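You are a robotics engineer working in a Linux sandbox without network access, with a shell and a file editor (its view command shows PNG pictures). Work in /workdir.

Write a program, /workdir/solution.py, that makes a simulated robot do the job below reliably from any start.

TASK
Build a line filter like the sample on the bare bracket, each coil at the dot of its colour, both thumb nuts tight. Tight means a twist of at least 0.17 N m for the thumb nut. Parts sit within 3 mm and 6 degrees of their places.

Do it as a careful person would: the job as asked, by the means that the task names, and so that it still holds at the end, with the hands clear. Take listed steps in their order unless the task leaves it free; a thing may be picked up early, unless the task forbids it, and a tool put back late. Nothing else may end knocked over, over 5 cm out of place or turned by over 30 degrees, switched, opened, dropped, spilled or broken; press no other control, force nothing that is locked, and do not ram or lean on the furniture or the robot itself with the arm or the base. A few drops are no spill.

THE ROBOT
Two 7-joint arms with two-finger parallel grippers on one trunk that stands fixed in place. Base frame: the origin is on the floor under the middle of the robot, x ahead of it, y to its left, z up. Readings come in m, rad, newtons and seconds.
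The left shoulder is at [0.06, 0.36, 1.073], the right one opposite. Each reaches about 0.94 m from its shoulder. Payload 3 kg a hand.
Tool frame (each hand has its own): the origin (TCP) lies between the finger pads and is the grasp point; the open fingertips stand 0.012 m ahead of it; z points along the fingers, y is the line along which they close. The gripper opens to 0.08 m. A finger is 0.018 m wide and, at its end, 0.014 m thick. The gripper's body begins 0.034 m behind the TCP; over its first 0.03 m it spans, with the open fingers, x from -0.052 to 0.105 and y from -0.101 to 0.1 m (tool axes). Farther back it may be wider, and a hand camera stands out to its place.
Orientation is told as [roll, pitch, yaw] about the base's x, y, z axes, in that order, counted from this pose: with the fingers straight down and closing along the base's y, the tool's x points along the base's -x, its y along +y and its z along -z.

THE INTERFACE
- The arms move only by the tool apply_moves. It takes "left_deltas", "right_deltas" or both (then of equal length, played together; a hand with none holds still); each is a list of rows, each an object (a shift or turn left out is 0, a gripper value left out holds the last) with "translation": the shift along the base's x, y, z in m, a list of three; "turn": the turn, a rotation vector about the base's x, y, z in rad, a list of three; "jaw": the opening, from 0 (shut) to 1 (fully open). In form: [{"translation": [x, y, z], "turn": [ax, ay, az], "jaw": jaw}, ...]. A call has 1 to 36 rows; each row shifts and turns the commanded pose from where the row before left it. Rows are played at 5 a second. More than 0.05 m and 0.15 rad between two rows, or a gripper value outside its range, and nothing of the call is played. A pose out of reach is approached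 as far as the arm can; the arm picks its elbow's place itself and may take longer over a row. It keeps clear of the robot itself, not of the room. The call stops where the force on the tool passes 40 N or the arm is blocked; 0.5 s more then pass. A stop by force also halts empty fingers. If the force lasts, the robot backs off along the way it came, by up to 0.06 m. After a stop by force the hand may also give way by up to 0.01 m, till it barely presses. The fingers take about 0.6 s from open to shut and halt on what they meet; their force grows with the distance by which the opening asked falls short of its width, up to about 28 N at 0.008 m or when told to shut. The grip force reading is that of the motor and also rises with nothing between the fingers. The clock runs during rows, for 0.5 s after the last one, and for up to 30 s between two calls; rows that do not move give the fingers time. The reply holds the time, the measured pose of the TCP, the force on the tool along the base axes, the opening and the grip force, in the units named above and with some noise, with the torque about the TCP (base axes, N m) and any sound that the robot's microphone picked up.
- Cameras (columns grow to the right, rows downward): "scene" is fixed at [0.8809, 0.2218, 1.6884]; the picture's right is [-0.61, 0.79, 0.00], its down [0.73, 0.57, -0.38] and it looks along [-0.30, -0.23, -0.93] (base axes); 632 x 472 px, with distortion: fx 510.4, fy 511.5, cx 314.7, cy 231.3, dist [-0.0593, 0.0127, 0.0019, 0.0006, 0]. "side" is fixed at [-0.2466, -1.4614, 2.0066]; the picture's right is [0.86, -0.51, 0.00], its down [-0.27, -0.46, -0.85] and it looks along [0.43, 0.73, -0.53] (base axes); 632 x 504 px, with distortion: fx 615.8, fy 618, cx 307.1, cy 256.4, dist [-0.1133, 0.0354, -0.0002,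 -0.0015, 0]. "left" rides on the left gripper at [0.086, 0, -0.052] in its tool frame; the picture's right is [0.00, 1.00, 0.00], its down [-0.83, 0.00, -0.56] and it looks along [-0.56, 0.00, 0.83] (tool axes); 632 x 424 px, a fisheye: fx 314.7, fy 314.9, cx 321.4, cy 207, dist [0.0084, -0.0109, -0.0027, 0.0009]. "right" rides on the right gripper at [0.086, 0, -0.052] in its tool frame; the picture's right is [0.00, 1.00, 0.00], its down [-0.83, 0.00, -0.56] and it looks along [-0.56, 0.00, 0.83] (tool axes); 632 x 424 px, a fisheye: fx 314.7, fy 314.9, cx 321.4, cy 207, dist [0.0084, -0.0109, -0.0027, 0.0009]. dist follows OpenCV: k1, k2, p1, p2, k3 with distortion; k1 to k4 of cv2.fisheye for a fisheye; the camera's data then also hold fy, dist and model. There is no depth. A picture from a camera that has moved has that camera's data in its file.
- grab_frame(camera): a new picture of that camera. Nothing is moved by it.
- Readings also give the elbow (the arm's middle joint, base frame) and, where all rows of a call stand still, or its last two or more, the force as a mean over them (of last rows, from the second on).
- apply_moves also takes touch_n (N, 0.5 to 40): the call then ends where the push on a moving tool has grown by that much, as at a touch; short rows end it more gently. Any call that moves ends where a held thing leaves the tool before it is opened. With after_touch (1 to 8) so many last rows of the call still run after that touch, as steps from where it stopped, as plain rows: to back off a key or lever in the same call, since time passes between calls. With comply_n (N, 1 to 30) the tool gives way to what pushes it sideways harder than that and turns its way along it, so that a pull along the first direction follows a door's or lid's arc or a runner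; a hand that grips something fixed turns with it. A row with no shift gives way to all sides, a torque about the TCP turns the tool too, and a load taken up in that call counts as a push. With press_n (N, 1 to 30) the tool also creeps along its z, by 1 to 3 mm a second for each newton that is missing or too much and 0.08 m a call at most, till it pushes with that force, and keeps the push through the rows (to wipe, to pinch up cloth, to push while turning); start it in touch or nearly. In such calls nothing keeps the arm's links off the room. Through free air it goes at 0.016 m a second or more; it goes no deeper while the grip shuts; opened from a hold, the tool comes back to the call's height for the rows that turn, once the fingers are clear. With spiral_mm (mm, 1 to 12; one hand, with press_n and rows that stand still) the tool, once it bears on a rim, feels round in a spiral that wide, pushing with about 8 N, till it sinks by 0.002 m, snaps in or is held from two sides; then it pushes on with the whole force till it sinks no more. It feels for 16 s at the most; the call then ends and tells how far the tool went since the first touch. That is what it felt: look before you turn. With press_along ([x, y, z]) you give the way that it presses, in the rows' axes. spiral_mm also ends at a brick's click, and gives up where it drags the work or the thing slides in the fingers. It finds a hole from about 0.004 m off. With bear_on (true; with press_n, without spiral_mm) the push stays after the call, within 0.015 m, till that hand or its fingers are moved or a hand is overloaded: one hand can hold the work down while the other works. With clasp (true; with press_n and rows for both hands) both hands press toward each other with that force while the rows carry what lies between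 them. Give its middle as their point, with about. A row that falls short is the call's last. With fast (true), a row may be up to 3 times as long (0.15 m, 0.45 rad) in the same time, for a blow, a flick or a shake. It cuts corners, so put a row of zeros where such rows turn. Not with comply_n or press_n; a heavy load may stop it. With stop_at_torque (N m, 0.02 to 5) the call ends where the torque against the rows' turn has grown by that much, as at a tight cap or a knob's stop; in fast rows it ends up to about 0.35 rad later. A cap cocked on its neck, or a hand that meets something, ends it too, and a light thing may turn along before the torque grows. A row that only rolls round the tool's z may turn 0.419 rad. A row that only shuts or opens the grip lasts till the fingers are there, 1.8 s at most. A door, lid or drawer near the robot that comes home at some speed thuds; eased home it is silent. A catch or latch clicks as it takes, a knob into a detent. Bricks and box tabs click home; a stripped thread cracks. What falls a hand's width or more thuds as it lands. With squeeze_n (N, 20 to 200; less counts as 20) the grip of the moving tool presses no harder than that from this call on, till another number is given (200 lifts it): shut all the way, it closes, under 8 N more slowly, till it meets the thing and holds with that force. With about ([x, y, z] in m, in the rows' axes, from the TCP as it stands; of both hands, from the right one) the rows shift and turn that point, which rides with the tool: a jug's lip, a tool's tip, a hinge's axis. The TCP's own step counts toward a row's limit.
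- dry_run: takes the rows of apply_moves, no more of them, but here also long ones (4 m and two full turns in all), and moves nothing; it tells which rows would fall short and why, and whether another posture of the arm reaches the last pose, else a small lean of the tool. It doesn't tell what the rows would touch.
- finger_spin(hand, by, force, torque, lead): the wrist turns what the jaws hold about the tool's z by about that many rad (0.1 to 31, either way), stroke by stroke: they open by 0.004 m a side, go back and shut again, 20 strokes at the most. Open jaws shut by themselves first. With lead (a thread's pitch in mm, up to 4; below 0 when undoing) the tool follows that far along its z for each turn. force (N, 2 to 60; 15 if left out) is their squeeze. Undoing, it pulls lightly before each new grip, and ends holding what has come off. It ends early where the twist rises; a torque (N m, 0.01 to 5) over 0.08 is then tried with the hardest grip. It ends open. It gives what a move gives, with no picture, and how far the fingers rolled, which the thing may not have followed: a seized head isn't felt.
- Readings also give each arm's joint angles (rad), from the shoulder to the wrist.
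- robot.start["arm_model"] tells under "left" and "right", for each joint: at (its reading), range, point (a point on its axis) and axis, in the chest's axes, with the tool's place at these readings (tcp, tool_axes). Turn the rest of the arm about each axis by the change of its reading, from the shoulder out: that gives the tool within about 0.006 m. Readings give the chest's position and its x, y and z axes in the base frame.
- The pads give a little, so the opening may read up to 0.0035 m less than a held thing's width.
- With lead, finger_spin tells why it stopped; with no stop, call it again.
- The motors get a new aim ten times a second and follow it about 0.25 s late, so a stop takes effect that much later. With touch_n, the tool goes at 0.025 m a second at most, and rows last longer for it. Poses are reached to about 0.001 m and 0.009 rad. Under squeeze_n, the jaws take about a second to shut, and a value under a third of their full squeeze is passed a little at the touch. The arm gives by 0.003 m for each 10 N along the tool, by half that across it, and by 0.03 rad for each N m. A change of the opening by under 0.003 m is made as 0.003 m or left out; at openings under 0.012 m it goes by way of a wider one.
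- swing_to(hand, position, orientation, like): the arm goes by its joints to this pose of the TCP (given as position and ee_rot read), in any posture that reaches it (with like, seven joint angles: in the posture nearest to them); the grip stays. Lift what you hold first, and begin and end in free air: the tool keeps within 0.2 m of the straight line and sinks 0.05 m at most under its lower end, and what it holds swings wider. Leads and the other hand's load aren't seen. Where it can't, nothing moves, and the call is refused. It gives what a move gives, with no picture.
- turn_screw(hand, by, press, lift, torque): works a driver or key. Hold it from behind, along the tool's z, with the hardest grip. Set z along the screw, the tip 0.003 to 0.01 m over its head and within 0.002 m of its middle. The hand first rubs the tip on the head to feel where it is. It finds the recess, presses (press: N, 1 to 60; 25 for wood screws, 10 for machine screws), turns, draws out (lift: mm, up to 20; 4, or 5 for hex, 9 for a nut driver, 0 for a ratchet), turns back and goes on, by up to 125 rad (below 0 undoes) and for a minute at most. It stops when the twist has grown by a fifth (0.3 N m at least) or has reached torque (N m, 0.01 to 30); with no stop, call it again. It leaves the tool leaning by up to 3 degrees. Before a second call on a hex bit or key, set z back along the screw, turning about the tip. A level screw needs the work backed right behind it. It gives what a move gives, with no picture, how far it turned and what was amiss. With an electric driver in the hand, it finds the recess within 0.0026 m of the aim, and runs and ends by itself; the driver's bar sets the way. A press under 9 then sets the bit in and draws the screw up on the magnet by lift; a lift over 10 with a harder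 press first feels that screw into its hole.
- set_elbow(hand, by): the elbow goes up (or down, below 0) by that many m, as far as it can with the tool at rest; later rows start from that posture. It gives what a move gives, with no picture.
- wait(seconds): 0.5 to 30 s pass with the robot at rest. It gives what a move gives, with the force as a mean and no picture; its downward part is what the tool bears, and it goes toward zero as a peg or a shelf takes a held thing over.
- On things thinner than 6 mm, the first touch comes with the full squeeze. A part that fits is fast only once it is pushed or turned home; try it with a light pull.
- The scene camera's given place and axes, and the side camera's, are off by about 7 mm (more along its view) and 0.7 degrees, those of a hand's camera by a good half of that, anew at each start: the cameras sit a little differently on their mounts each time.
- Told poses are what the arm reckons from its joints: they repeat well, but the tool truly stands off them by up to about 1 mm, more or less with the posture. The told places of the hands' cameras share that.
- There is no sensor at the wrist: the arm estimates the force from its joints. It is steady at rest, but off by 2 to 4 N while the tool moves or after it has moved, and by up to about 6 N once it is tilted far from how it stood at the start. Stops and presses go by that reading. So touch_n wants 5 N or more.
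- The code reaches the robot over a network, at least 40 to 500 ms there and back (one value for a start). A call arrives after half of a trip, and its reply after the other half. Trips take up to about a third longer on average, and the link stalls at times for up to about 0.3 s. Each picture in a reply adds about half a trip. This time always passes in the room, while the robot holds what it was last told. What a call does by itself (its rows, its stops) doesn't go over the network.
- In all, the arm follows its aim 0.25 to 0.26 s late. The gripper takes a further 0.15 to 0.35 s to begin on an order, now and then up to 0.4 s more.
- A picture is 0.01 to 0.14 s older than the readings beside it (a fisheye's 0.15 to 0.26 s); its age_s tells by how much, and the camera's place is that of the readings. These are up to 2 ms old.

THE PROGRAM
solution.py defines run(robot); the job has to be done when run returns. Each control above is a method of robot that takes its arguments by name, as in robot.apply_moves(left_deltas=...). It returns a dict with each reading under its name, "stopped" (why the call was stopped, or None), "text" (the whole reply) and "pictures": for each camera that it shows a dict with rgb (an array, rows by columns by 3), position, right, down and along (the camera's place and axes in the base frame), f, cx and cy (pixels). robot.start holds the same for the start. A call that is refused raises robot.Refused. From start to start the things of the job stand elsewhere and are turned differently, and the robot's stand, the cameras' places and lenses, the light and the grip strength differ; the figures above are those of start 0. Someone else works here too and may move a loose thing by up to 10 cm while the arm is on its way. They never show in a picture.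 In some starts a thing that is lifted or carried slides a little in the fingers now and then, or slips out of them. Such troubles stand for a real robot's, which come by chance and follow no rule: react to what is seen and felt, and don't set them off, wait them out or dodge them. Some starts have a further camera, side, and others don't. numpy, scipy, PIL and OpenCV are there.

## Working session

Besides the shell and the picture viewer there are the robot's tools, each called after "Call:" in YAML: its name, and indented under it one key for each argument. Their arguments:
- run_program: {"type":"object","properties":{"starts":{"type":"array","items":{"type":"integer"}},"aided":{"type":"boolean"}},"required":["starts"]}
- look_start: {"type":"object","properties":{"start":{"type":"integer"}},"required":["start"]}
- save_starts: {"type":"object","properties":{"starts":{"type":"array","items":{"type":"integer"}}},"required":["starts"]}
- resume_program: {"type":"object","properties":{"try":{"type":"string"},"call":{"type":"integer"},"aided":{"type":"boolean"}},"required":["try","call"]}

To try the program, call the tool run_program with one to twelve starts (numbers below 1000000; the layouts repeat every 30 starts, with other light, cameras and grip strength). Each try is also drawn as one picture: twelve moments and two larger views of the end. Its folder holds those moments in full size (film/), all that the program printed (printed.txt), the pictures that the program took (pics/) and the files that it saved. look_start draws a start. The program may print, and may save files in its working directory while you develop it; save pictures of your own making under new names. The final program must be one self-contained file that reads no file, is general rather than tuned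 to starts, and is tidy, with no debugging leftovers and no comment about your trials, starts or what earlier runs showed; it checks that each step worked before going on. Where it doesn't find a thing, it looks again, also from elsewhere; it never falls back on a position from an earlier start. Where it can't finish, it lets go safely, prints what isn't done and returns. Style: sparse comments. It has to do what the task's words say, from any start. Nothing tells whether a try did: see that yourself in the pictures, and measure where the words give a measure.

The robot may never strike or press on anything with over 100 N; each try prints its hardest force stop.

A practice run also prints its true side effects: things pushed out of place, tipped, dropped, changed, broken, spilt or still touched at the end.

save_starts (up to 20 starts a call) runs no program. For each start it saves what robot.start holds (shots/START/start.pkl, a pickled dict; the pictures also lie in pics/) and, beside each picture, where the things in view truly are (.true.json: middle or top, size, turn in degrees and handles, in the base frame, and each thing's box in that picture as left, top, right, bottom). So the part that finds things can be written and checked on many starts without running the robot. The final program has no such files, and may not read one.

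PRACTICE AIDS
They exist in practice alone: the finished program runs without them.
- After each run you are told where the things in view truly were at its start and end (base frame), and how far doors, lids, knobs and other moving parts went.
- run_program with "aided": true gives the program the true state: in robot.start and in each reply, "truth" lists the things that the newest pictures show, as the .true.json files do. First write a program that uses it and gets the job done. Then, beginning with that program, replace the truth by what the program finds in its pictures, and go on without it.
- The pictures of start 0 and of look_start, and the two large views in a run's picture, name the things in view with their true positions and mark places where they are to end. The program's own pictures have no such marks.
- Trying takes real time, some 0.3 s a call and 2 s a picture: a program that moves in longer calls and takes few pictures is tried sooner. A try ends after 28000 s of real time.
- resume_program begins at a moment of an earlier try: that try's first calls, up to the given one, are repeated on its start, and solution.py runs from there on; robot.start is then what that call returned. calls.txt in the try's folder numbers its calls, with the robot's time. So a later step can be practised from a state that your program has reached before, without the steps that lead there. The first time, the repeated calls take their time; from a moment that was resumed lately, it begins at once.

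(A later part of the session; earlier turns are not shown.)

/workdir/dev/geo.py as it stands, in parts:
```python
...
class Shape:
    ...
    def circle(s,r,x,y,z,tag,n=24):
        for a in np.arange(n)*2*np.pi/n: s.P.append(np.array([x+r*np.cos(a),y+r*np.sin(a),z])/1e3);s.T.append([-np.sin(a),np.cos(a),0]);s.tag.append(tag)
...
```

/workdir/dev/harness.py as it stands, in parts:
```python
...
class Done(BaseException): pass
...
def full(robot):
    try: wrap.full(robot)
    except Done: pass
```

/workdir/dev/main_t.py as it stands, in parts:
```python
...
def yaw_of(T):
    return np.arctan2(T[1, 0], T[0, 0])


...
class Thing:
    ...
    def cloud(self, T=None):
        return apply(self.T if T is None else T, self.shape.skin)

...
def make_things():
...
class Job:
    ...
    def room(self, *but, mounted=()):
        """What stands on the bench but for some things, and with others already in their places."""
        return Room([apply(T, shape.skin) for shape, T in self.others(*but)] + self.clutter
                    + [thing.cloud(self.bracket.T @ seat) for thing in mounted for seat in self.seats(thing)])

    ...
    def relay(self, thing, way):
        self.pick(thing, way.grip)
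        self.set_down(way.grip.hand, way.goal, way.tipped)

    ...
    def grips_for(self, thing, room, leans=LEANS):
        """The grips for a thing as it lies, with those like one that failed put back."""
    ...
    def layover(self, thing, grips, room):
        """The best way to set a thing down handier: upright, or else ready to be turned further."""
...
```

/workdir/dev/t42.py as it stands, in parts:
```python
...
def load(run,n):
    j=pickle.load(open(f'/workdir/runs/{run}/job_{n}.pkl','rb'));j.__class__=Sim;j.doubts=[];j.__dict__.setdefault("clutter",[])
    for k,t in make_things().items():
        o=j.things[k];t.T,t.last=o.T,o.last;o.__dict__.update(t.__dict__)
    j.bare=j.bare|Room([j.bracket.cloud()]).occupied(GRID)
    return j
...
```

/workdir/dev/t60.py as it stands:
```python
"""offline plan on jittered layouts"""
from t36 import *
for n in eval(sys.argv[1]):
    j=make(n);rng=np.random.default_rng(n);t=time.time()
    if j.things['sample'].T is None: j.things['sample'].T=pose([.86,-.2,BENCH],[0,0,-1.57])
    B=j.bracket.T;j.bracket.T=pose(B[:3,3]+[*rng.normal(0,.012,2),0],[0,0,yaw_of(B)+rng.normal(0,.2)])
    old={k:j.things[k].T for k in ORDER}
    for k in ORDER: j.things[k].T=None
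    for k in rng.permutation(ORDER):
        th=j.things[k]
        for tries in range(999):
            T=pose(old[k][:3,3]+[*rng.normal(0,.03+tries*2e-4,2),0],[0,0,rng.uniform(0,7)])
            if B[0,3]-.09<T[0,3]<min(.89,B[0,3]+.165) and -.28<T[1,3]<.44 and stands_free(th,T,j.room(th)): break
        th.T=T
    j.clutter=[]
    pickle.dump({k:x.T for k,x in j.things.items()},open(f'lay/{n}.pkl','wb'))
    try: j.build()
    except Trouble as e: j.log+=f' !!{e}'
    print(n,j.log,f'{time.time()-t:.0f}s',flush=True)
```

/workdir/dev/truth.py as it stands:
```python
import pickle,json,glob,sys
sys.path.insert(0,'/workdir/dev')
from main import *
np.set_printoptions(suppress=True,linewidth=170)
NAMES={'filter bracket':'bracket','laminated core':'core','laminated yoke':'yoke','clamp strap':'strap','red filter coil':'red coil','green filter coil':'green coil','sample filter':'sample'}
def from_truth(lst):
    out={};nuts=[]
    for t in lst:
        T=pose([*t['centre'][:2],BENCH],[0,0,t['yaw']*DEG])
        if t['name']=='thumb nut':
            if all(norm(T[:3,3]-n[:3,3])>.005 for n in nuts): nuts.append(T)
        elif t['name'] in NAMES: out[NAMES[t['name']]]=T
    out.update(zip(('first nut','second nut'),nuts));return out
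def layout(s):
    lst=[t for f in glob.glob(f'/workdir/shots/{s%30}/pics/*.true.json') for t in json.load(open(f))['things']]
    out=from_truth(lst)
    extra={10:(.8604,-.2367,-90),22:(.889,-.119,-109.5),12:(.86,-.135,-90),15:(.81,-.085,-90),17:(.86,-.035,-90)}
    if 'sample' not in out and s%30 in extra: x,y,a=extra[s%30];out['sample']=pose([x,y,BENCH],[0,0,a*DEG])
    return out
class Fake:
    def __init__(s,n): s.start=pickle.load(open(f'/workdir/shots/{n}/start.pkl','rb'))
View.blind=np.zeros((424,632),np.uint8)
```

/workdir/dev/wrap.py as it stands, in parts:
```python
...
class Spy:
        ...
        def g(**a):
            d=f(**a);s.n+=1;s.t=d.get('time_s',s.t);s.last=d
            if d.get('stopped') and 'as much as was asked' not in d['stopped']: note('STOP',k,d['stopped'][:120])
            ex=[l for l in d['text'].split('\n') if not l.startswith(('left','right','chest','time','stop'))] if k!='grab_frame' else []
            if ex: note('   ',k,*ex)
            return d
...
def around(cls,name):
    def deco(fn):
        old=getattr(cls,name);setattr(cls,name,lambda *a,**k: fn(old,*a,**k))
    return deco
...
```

Call:
run_program:
  starts: [340,370,430,460]
  aided: true

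```text
start 340: the program ran to its end; ended at 933 s after 337 calls; force stops 0; side effects: none; picture: runs/036_start340/film.png
truly, at the start (base frame, m): filter bracket middle [0.773, 0.008, 0.81], turned -83.0 degrees; laminated core middle [0.676, 0.201, 0.788], turned 84.0 degrees; laminated yoke middle [0.799, -0.119, 0.767], turned 142.0 degrees; clamp strap middle [0.755, 0.215, 0.764], turned -98.0 degrees; red filter coil middle [0.712, -0.118, 0.78], turned -71.0 degrees; green filter coil middle [0.834, 0.199, 0.78], turned -148.0 degrees; thumb nut middle [0.692, -0.209, 0.766], turned 20.0 degrees; thumb nut middle [0.879, -0.1, 0.766], turned -63.0 degrees
truly, at the end (base frame, m): filter bracket middle [0.772, 0.009, 0.81], turned -82.0 degrees; laminated core middle [0.772, 0.009, 0.804], turned 98.0 degrees; laminated yoke middle [0.773, 0.01, 0.839], turned -82.0 degrees; clamp strap middle [0.773, 0.01, 0.845], turned -82.0 degrees; red filter coil middle [0.769, 0.033, 0.81], turned -82.0 degrees; green filter coil middle [0.776, -0.015, 0.81], turned 98.0 degrees; thumb nut middle [0.779, -0.042, 0.856], turned 66.0 degrees; thumb nut middle [0.766, 0.06, 0.856], turned 110.0 degrees
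Trouble: the yoke does not lie where and how it was taken to
The filter is built and both nuts are tight.

start 370: the program ran to its end; ended at 981 s after 392 calls; force stops 0; side effects: none; picture: runs/036_start370/film.png
truly, at the start (base frame, m): filter bracket middle [0.773, 0.008, 0.81], turned -83.0 degrees; laminated core middle [0.676, 0.201, 0.788], turned 84.0 degrees; laminated yoke middle [0.799, -0.119, 0.767], turned 142.0 degrees; clamp strap middle [0.755, 0.215, 0.764], turned -98.0 degrees; red filter coil middle [0.712, -0.118, 0.78], turned -71.0 degrees; green filter coil middle [0.835, 0.199, 0.78], turned -148.0 degrees; thumb nut middle [0.692, -0.209, 0.766], turned 20.0 degrees; thumb nut middle [0.879, -0.1, 0.766], turned -63.0 degrees; sample filter middle [0.86, -0.235, 0.827], turned -90.0 degrees; choke core middle [0.956, 0.103, 0.778], turned -125.0 degrees; copper coil middle [0.952, 0.09, 0.778], turned -125.0 degrees
truly, at the end (base frame, m): filter bracket middle [0.772, 0.008, 0.81], turned -82.0 degrees; laminated core middle [0.772, 0.008, 0.804], turned 99.0 degrees; laminated yoke middle [0.773, 0.008, 0.839], turned -82.0 degrees; clamp strap middle [0.772, 0.009, 0.845], turned -82.0 degrees; red filter coil middle [0.769, 0.032, 0.81], turned -81.0 degrees; green filter coil middle [0.776, -0.015, 0.81], turned 99.0 degrees; thumb nut middle [0.779, -0.042, 0.856], turned 72.0 degrees; thumb nut middle [0.765, 0.059, 0.856], turned 159.0 degrees
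Trouble: the strap does not lie where and how it was taken to
Trouble: the second nut slipped out of the fingers
The filter is built and both nuts are tight.

start 430: the program ran to its end; ended at 911 s after 376 calls; force stops 0; side effects: none; picture: runs/036_start430/film.png
truly, at the start (base frame, m): filter bracket middle [0.773, 0.008, 0.81], turned -83.0 degrees; laminated core middle [0.676, 0.201, 0.788], turned 84.0 degrees; laminated yoke middle [0.799, -0.119, 0.767], turned 142.0 degrees; clamp strap middle [0.755, 0.215, 0.764], turned -98.0 degrees; red filter coil middle [0.712, -0.118, 0.78], turned -71.0 degrees; green filter coil middle [0.835, 0.199, 0.78], turned -148.0 degrees; thumb nut middle [0.692, -0.209, 0.766], turned 20.0 degrees; thumb nut middle [0.879, -0.1, 0.766], turned -63.0 degrees; sample filter middle [0.86, -0.235, 0.827], turned -90.0 degrees
truly, at the end (base frame, m): filter bracket middle [0.772, 0.008, 0.81], turned -82.0 degrees; laminated core middle [0.773, 0.008, 0.804], turned 98.0 degrees; laminated yoke middle [0.774, 0.008, 0.839], turned -82.0 degrees; clamp strap middle [0.773, 0.008, 0.845], turned -82.0 degrees; red filter coil middle [0.77, 0.031, 0.81], turned -82.0 degrees; green filter coil middle [0.776, -0.016, 0.81], turned 98.0 degrees; thumb nut middle [0.779, -0.043, 0.856], turned 26.0 degrees; thumb nut middle [0.766, 0.058, 0.856], turned 112.0 degrees
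The filter is built and both nuts are tight.

start 460: the program ran to its end; ended at 774 s after 284 calls; force stops 0; side effects: none; picture: runs/036_start460/film.png
truly, at the start (base frame, m): filter bracket middle [0.773, 0.008, 0.81], turned -83.0 degrees; laminated core middle [0.676, 0.201, 0.788], turned 84.0 degrees; laminated yoke middle [0.799, -0.119, 0.767], turned 142.0 degrees; clamp strap middle [0.755, 0.215, 0.764], turned -98.0 degrees; red filter coil middle [0.712, -0.118, 0.78], turned -71.0 degrees; green filter coil middle [0.835, 0.199, 0.78], turned -148.0 degrees; thumb nut middle [0.692, -0.209, 0.766], turned 20.0 degrees; thumb nut middle [0.879, -0.1, 0.766], turned -63.0 degrees; sample filter middle [0.86, -0.235, 0.827], turned -90.0 degrees; choke core middle [0.956, 0.103, 0.778], turned -125.0 degrees; copper coil middle [0.952, 0.09, 0.778], turned -125.0 degrees; copper coil middle [0.966, 0.111, 0.778], turned -125.0 degrees; steel yoke middle [0.981, 0.085, 0.778], turned -125.0 degrees; copper coil middle [0.965, 0.021, 0.778], turned -70.0 degrees; choke core middle [0.965, 0.008, 0.778], turned -70.0 degrees; pliers middle [1.004, 0.222, 0.768], turned -15.0 degrees
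truly, at the end (base frame, m): filter bracket middle [0.773, 0.009, 0.81], turned -82.0 degrees; laminated core middle [0.773, 0.009, 0.804], turned 97.0 degrees; laminated yoke middle [0.774, 0.008, 0.839], turned -83.0 degrees; clamp strap middle [0.773, 0.009, 0.845], turned -83.0 degrees; red filter coil middle [0.77, 0.032, 0.81], turned -83.0 degrees; green filter coil middle [0.775, -0.015, 0.81], turned 97.0 degrees; thumb nut middle [0.78, -0.042, 0.856], turned 30.0 degrees; thumb nut middle [0.766, 0.059, 0.856], turned 105.0 degrees
The filter is built and both nuts are tight.
```

```bash
cd /workdir/dev; python3 su.py 036; grep -h -A12 'DRAG second nut r' ../runs/036_start*/trace.txt | cut -c1-250 | head -40; cat t60_a.txt | grep -E '!!|LOOP|DRAG'; wc -l t60_a.txt
```

```text
== 036_start340
[97] yoke r c0.2 #17F [101]!!the yoke does not lie where and how it was taken to
[248] second nut r c7.2 at-0,-0,16, w24 L25 T8 o42 DOWN(L25 tip0 up1)
== 036_start370
[26] second nut r c7.5 at0,0,16, w24 L30 T8 o42 DOWN(L30 tip0 up1)
[93] green coil l c0.7 low! #17load[-0.2,0.1,4.4,0.0,0.9,0.0,0.54]
[122] yoke r c1.0 #20load[0.5,-0.0,1.5,0.0,3.8,-0.2,0.6] IN
[147] strap l c0.3 #22F [151]!!the strap does not lie where and how it was taken to T:yoke [0.774 0.008 0.839] -82.0 0 [0.832 0.846]
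[275] second nut r c0.4 DOWN(L0 tip0 up1) [286]!!the second nut slipped out of the fingers
== 036_start430
[268] second nut r c7.2 at-0,0,16, w24 L25 T8 o42 DOWN(L25 tip0 up1)
== 036_start460
[211] second nut r c7.2 at-0,-0,16, w24 L25 T8 o42 DOWN(L25 tip0 up1)
100  sec:r6 RELAY(sec) RELAY(red) DRAG(yok,r,c2.6,L20,[-0.03  -0.052  0.   ]) RELAY(yok) RELAY(sec) 467s
115  DRAG(str,l,c7.4,L20,[-0.045 -0.078  0.   ]) RELAY(sec) 274s
132  !!no hand can get at the yoke 148s
42 t60_a.txt
```

```bash
cd /workdir/dev; cat >> harness.py <<'E'
if 9000<=S<10000:
    @around(Job,'grips_for')
    def _(old,j,th,*a): return [g for g in old(j,th,*a) if not th.round or g.cost<6.9]
    @around(Job,'advance')
    def _(old,j,th):
        if th.name=='core' and j.things['second nut'].T is not None and j.things['second nut'].T[0,3]<.87:
            n=j.things['second nut'];room=j.room(n);j.relay(n,j.layover(n,j.grips_for(n,room),room));raise Done()
        return old(j,th)
E
cat > t61.py <<'E'
from t36 import *
import cv2
ims=[]
for n in eval(sys.argv[1]):
    W=pickle.load(open(f'lay/{n}.pkl','rb'));TH=make_things();im=np.full((520,800,3),255,np.uint8)
    for k,T in W.items():
        P=TH[k].cloud(T);P=P[np.argsort(P[:,2])]
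        for p in P: cv2.circle(im,(int((.45-p[1])*1000),int((1.0-p[0])*1000)),2,(int(255-(p[2]-BENCH)*1800),100,int((p[2]-BENCH)*1800)),-1)
        cv2.putText(im,k,(int((.45-T[1,3])*1000),int((1.0-T[0,3])*1000)),0,.4,(0,0,0))
    for y in(.36,-.36): cv2.circle(im,(int((.45-y)*1000),940),800,(0,160,0),1)
    cv2.putText(im,str(n),(5,20),0,.6,(0,0,0));ims.append(im)
    print(n,{k:(T[:2,3].round(3).tolist(),round(yaw_of(T)/DEG)) for k,T in W.items() if T[0,3]>.8})
cv2.imwrite('v.png',np.hstack(ims))
E
python3 t61.py '[132,100]'
```

```text
132 {'sample': ([0.86, -0.135], -90), 'strap': ([0.836, 0.169], -112), 'yoke': ([0.884, 0.046], -83)}
100 {'sample': ([0.86, -0.237], -90), 'green coil': ([0.844, 0.211], 6), 'second nut': ([0.88, -0.1], 33), 'yoke': ([0.821, -0.086], 34)}
```

View /workdir/dev/v.png

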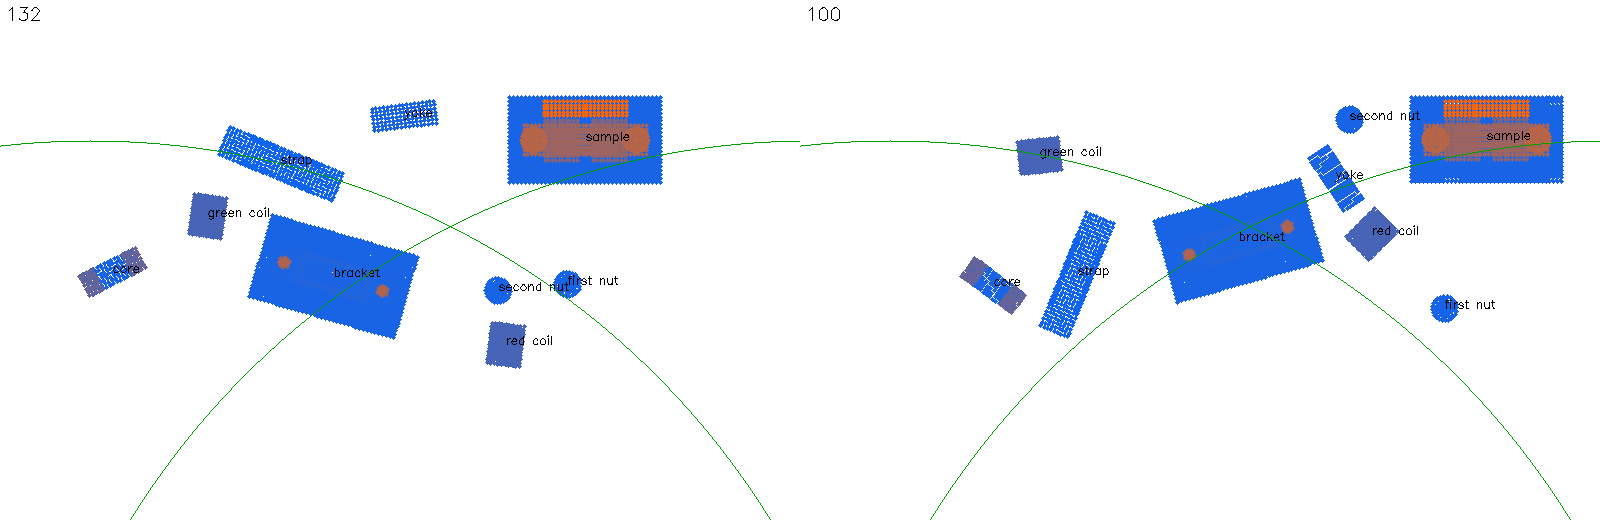

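Call:
run_program:
  starts: [9010,9040,9070]
  aided: true

```text
start 9010: the program ran to its end; ended at 1995 s after 694 calls; force stops 0; side effects: none; picture: runs/037_start9010/film.png
truly, at the start (base frame, m): filter bracket middle [0.773, 0.008, 0.81], turned -83.0 degrees; laminated core middle [0.676, 0.201, 0.788], turned 84.0 degrees; laminated yoke middle [0.799, -0.119, 0.767], turned 142.0 degrees; clamp strap middle [0.755, 0.215, 0.764], turned -98.0 degrees; red filter coil middle [0.712, -0.118, 0.78], turned -71.0 degrees; green filter coil middle [0.834, 0.199, 0.78], turned -148.0 degrees; thumb nut middle [0.692, -0.209, 0.766], turned 20.0 degrees; thumb nut middle [0.879, -0.1, 0.766], turned -63.0 degrees; choke core middle [0.956, 0.103, 0.778], turned -125.0 degrees; copper coil middle [0.952, 0.09, 0.778], turned -125.0 degrees; copper coil middle [0.966, 0.111, 0.778], turned -125.0 degrees; steel yoke middle [0.981, 0.085, 0.778], turned -125.0 degrees; copper coil middle [0.965, 0.021, 0.778], turned -70.0 degrees; choke core middle [0.965, 0.008, 0.778], turned -70.0 degrees
truly, at the end (base frame, m): filter bracket middle [0.773, 0.008, 0.81], turned -83.0 degrees; laminated core middle [0.773, 0.008, 0.804], turned 97.0 degrees; laminated yoke middle [0.774, 0.008, 0.839], turned -83.0 degrees; clamp strap middle [0.774, 0.009, 0.845], turned -83.0 degrees; red filter coil middle [0.771, 0.032, 0.81], turned -83.0 degrees; green filter coil middle [0.776, -0.016, 0.81], turned 97.0 degrees; thumb nut middle [0.779, -0.043, 0.856], turned 88.0 degrees; thumb nut middle [0.898, -0.122, 0.766], turned -75.0 degrees
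Trouble: the strap slipped out of the fingers
Trouble: the strap does not lie where and how it was taken to
Trouble: the first nut slipped out of the fingers
Trouble: no hand can get at the second nut
Trouble: no hand can get at the second nut
Trouble: no hand can get at the second nut
Trouble: no hand can get at the second nut
Trouble: no hand can get at the second nut
Trouble: no hand can get at the second nut
Not mounted: second nut

start 9040: the program ran to its end; ended at 2268 s after 752 calls; force stops 2, the hardest at 40 N; side effects: none; picture: runs/037_start9040/film.png
truly, at the start (base frame, m): filter bracket middle [0.773, 0.008, 0.81], turned -83.0 degrees; laminated core middle [0.676, 0.201, 0.788], turned 84.0 degrees; laminated yoke middle [0.799, -0.119, 0.767], turned 142.0 degrees; clamp strap middle [0.755, 0.215, 0.764], turned -98.0 degrees; red filter coil middle [0.712, -0.118, 0.78], turned -71.0 degrees; green filter coil middle [0.835, 0.199, 0.78], turned -148.0 degrees; thumb nut middle [0.692, -0.209, 0.766], turned 20.0 degrees; thumb nut middle [0.879, -0.1, 0.766], turned -63.0 degrees; sample filter middle [0.86, -0.235, 0.827], turned -90.0 degrees
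truly, at the end (base frame, m): filter bracket middle [0.773, 0.007, 0.81], turned -83.0 degrees; laminated core middle [0.773, 0.008, 0.804], turned 97.0 degrees; laminated yoke middle [0.773, 0.008, 0.839], turned -83.0 degrees; clamp strap middle [0.773, 0.008, 0.845], turned -83.0 degrees; red filter coil middle [0.771, 0.032, 0.81], turned -83.0 degrees; green filter coil middle [0.776, -0.016, 0.81], turned 97.0 degrees; thumb nut middle [0.779, -0.043, 0.856], turned 51.0 degrees; thumb nut middle [0.901, -0.125, 0.769], turned -92.0 degrees
Trouble: the second nut does not lie where and how it was taken to
Trouble: no hand can get at the second nut
Trouble: no hand can get at the second nut
Trouble: no hand can get at the second nut
Trouble: no hand can get at the second nut
Trouble: no hand can get at the second nut
Trouble: no hand can get at the second nut
Not mounted: second nut

start 9070: the program ran to its end; ended at 384 s after 137 calls; force stops 0; side effects: none; picture: runs/037_start9070/film.png
truly, at the start (base frame, m): filter bracket middle [0.773, 0.008, 0.81], turned -83.0 degrees; laminated core middle [0.676, 0.201, 0.788], turned 84.0 degrees; laminated yoke middle [0.799, -0.119, 0.767], turned 142.0 degrees; clamp strap middle [0.755, 0.215, 0.764], turned -98.0 degrees; red filter coil middle [0.712, -0.118, 0.78], turned -71.0 degrees; green filter coil middle [0.835, 0.199, 0.78], turned -148.0 degrees; thumb nut middle [0.692, -0.209, 0.766], turned 20.0 degrees; thumb nut middle [0.879, -0.1, 0.766], turned -63.0 degrees
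truly, at the end (base frame, m): filter bracket middle [0.773, 0.008, 0.81], turned -83.0 degrees; laminated core middle [0.676, 0.201, 0.788], turned 84.0 degrees; laminated yoke middle [0.799, -0.119, 0.767], turned 142.0 degrees; clamp strap middle [0.755, 0.215, 0.764], turned -98.0 degrees; red filter coil middle [0.712, -0.118, 0.78], turned -71.0 degrees; green filter coil middle [0.835, 0.199, 0.78], turned -148.0 degrees; thumb nut middle [0.661, -0.139, 0.766], turned 32.0 degrees; thumb nut middle [0.732, -0.211, 0.766], turned -21.0 degrees; sample filter middle [0.86, -0.235, 0.827], turned -90.0 degrees; flat screwdriver middle [1.033, -0.22, 0.772], turned 5.0 degrees; hard disk middle [1.0, -0.105, 0.773], turned -84.0 degrees; choke core middle [0.965, 0.008, 0.778], turned -70.0 degrees; copper coil middle [0.973, -0.002, 0.778], turned -70.0 degrees; copper coil middle [0.965, 0.021, 0.778], turned -70.0 degrees; mobile phone middle [1.012, -0.406, 0.765], turned -71.0 degrees; steel yoke middle [0.994, 0.019, 0.778], turned -70.0 degrees
```

```bash
pkill -f t60.py; cd /workdir/dev; for s in 9010 9040 9070; do echo == $s; grep -E -A5 'DRAG second nut r' ../runs/037_start$s/trace.txt | cut -c1-330 | head -16; grep -c DRAG ../runs/037_start$s/trace.txt; done; grep -E '!!|LOOP|DRAG' t60_a.txt; wc -l t60_a.txt
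```

```text
== 9010
[26 47s] DRAG second nut right 9.0 30 [-0.017 -0.01   0.   ]
[30 85s]   #8 refit second nut True [-0.7  0.   0.4][-0. -0. -0.] [ 0.81 77.  ] 
[67 154s] LOCATE True 15s cpu [(True, np.float64(0.7605)), (True, np.float64(0.7604))] -1.0 sample:[861, -236, 760] bracket:[774, 8, 761] red coil:[712, -118, 760] green coil:[835, 198, 760] first nut:[692, -209, 760] second nut:[883, -108, 760] core:[677, 200, 760] strap:[756, 214, 760] yoke:[799, -119, 760]
[67 154s] DRAG second nut none
[67 154s] DRAG second nut right 9.9 34 [-0.02  0.    0.  ]
[71 194s]   #17 refit second nut True [-0.7  0.   0.4][-0. -0. -0.] [ 0.79 78.  ] 
[108 264s] LOCATE True 16s cpu [(True, np.float64(0.7605)), (True, np.float64(0.7604))] -1.0 sample:[861, -236, 760] bracket:[774, 8, 761] red coil:[712, -118, 760] green coil:[835, 198, 761] first nut:[693, -209, 760] second nut:[886, -105, 760] core:[677, 200, 760] strap:[756, 215, 760] yoke:[799, -119, 760]
[108 264s] DRAG second nut none
[108 264s] DRAG second nut right 9.6 34 [-0.02  0.    0.  ]
[112 304s]   #26 refit second nut True [-0.9 -0.3  0.3][-0.  0.  0.] [ 0.78 78.  ] 
[149 376s] LOCATE True 14s cpu [(True, np.float64(0.7605)), (True, np.float64(0.7604))] -1.0 sample:[861, -236, 760] bracket:[774, 8, 761] red coil:[712, -118, 760] green coil:[835, 198, 761] first nut:[692, -209, 760] second nut:[889, -105, 760] core:[677, 200, 760] strap:[756, 215, 760] yoke:[799, -119, 760]
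[149 376s] DRAG second nut none
[149 376s] DRAG second nut right 11.1 30 [-0.03  -0.017  0.   ]
[153 415s]   #35 refit second nut True [-1.  -0.2  0.3][-0.  0. -0.] [ 0.82 78.  ] 
[160 431s]    OFF None [-2.4 -2.2 -4.9] [-0.008  0.007 -0.   ] spare [0.0426 1.4831] q [0.258, 1.131, 0.061, 1.141, -0.59, 0.445, -1.765] F [1.2, -0.4, -1.3]
[191 489s] LOCATE True 15s cpu [(True, np.float64(0.7605)), (True, np.float64(0.7604))] -1.0 sample:[861, -236, 760] bracket:[774, 8, 761] red coil:[712, -119, 760] green coil:[836, 198, 760] first nut:[693, -209, 760] second nut:[885, -120, 760] core:[677, 200, 760] strap:[756, 214, 760] yoke:[799, -119, 760]
45
== 9040
[26 52s] DRAG second nut right 9.3 30 [-0.017 -0.01   0.   ]
[30 92s]   #8 refit second nut True [-0.9 -0.2  0.2][-0.  0.  0.] [ 0.8 77. ] 
[36 106s] STOP apply_moves stopped in row 8 (right hand): the force on the tool passed its limit at 40 N (the readings are from after the stop); th
[67 168s] LOCATE True 16s cpu [(True, np.float64(0.7603)), (True, np.float64(0.7602))] -1.0 sample:[862, -236, 760] bracket:[774, 9, 760] red coil:[713, -118, 760] green coil:[835, 199, 760] first nut:[693, -209, 760] second nut:[886, -105, 760] core:[676, 201, 760] strap:[755, 215, 760] yoke:[800, -119, 761]
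[67 168s] DRAG second nut none
[67 168s] DRAG second nut right 9.6 34 [-0.02  0.    0.  ]
[71 209s]   #17 refit second nut True [-1.3  0.2  0.2][ 0.  0. -0.] [ 0.78 77.  ] 
[78 224s]    OFF None [-0.9 -0.2 -3.1] [-0.001  0.003  0.001] spare [0.0459 1.4858] q [0.293, 1.14, 0.007, 1.171, -0.456, 0.276, -1.81] F [0.0, -1.5, -0.2]
[109 286s] LOCATE True 17s cpu [(True, np.float64(0.7603)), (True, np.float64(0.7602))] -1.0 sample:[862, -236, 760] bracket:[774, 9, 760] red coil:[712, -118, 760] green coil:[835, 199, 760] first nut:[693, -209, 760] second nut:[890, -101, 760] core:[676, 201, 760] strap:[755, 215, 760] yoke:[799, -119, 761]
[109 286s] DRAG second nut none
[109 286s] DRAG second nut right 10.7 30 [-0.03  -0.017  0.   ]
[113 325s]   #26 refit second nut True [-0.7  0.1  0.2][-0.  0. -0.] [ 0.81 77.  ] 
[119 338s] STOP apply_moves stopped in row 9 (right hand): the force on the tool passed its limit at 40 N (the readings are from after the stop); th
[150 399s] LOCATE True 16s cpu [(True, np.float64(0.7603)), (True, np.float64(0.7602))] -1.0 sample:[862, -236, 760] bracket:[774, 9, 760] red coil:[712, -118, 760] green coil:[834, 199, 761] first nut:[693, -209, 760] second nut:[891, -108, 760] core:[676, 201, 760] strap:[755, 215, 760] yoke:[799, -119, 761]
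[150 399s] DRAG second nut none
[150 399s] DRAG second nut right 12.0 38 [-0.017 -0.01   0.   ]
43
== 9070
[26 51s] DRAG second nut right 10.8 30 [-0.017 -0.01   0.   ]
[30 90s]   #8 refit second nut True [-0.1  0.2  0.2][-0.  0.  0.] [ 0.83 77.  ] 
[67 168s] LOCATE True 17s cpu [(True, np.float64(0.7598)), (True, np.float64(0.7599))] -1.0 sample:[860, -236, 760] bracket:[773, 8, 760] red coil:[712, -119, 760] green coil:[835, 198, 760] first nut:[692, -209, 760] second nut:[883, -109, 760] core:[676, 201, 760] strap:[755, 215, 760] yoke:[799, -120, 760]
[67 168s] DRAG second nut none
[67 168s] DRAG second nut right 9.0 26 [-0.03   0.052  0.   ]
[71 207s]   #17 refit second nut True [-0.2  0.6  0. ][0. 0. 0.] [ 0.85 78.  ] 
[78 226s]    OFF None [-1.3  0.3 -5.8] [ 0.    -0.002  0.   ] spare [0.0173 0.6435] q [0.464, 1.241, -0.169, 0.916, 0.026, 0.557, 1.466] F [0.6, -1.0, -1.2]
[109 289s] LOCATE True 18s cpu [(True, np.float64(0.7598)), (True, np.float64(0.7599))] -1.0 sample:[860, -236, 760] bracket:[773, 8, 760] red coil:[712, -119, 760] green coil:[835, 198, 760] first nut:[692, -209, 760] second nut:[855, -58, 760] core:[676, 201, 760] strap:[755, 215, 760] yoke:[799, -120, 760]
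[109 289s] PICK second nut right cost 4.8 at [-0. -0. 16.] w 0.024 lean 20 tilt 2 open 37 from [ 0.855 -0.058  0.76 ]
[113 328s]   #26 refit second nut True [ 0.2  0.2 -0.1][-0.  0.  0.] [ 0.83 79.  ] 
3
100  sec:r6 RELAY(sec) RELAY(red) DRAG(yok,r,c2.6,L20,[-0.03  -0.052  0.   ]) RELAY(yok) RELAY(sec) 467s
115  DRAG(str,l,c7.4,L20,[-0.045 -0.078  0.   ]) RELAY(sec) 274s
132  !!no hand can get at the yoke 148s
169  DRAG(yok,r,c6.2,L30,[-0.035  0.     0.   ]) yok:r3 121s
172  DRAG(str,l,c7.3,L30,[-0.045  0.078  0.   ]) RELAY(str) 20s
90 t60_a.txt
```

```bash
cd /workdir; ls; ls dev; diff -r dev/src dev/src_old8
```

```text
dev
pics
runs
shots
solution.py
start0
__pycache__
a.txt
b.txt
base.py
build.sh
cam.py
cases
cases.py
coilside.pkl
data.py
dims.py
dims2.py
draw.py
ed.py
geo.py
harness.py
lab.py
lay
main.py
main_t.py
mont.py
mounts.pkl
mounts2.pkl
mounts3.pkl
ortho.py
sh.py
show.py
sol_aided1.py
sol_full.py
src
src_old1
src_old2
src_old3
src_old4
src_old5
src_old6
src_old7
src_old8
su.py
t1.py
t10.py
t11.py
t12.py
t13.py
t14.py
t15.py
t16.py
t17.py
t18.py
t19.py
t2.py
t20.py
t21.py
t22.py
t23.py
t24.py
t25.py
t26.py
t27.py
t28.py
t29.py
t3.py
t30.py
t31.py
t32.py
t33.py
t34.py
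t35.py
t36.py
t37.py
t38.py
t39.py
t4.py
t40.py
t41.py
t42.py
t43.py
t44.py
t45.py
t46.py
t47.py
t48.py
t49.py
t5.py
t50.py
t51.py
t52.py
t53.py
t54.py
t54_0.txt
t54_1.txt
t55.py
t55_0.txt
t55_1.txt
t56.py
t57.py
t58.py
t59.py
t6.py
t60.py
t60_a.txt
t61.py
t7.py
t8.py
t9.py
truth.py
unused.py
v.png
v2.png
wrap.py
diff -r dev/src/50_plan.py dev/src_old8/50_plan.py
173,174c173,174
< def fingertip_poses(thing, hands, room, step):
<     """Poses, step degrees apart, in which the shut fingers rest on top of a thing, best first."""
---
> def fingertip_poses(thing, hands, room):
>     """Poses in which the shut fingers rest on top of a thing, best first."""
176,177c176
<     leans = [0 * Z] + [np.r_[axis, 0] for lean in range(10, 41, step // 3)
<                        for axis in ring(lean * DEG, corners=360 // step)]
---
>     leans = [0 * Z] + [np.r_[axis, 0] for lean in (10, 20, 25, 30, 40) for axis in ring(lean * DEG, corners=12)]
181c180
<     for lean, heading, place in itertools.product(leans, range(0, 360, step), places):
---
>     for lean, heading, place in itertools.product(leans, range(0, 360, 30), places):
191c190
< def best_drag(thing, hands, room, spots, step):
---
> def best_drag(thing, hands, room, spots):
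193c192
<     best, starts = Drag(), fingertip_poses(thing, hands, room, step)[:60]
---
>     best, starts = Drag(), fingertip_poses(thing, hands, room)[:60]
198,199c197,198
<             end, path = shifted(flat, way), np.linspace(0, way, 5)[1:]
<             if not all(stands_free(thing, T, room, 0) for T in [end, *[shifted(thing.T, by) for by in path]]):
---
>             end, steps = shifted(flat, way), np.linspace(0, way, 5)[1:]
>             if not all(stands_free(thing, T, room, 0) for T in [end, *[shifted(thing.T, step) for step in steps]]):
206c205
<                         cost += max(room.cost(hand, shifted(T, by), 0) for by in path)
---
>                         cost += max(room.cost(hand, shifted(T, step), 0) for step in steps)
diff -r dev/src/60_job.py dev/src_old8/60_job.py
381,385c381,382
<         for step in (30, 12):
<             drag = best_drag(thing, self.hands, room, self.free_spots(thing, thing.T, room), step)
<             if drag.hand:
<                 break
<         else:
---
>         drag = best_drag(thing, self.hands, room, self.free_spots(thing, thing.T, room))
>         if not drag.hand:
```

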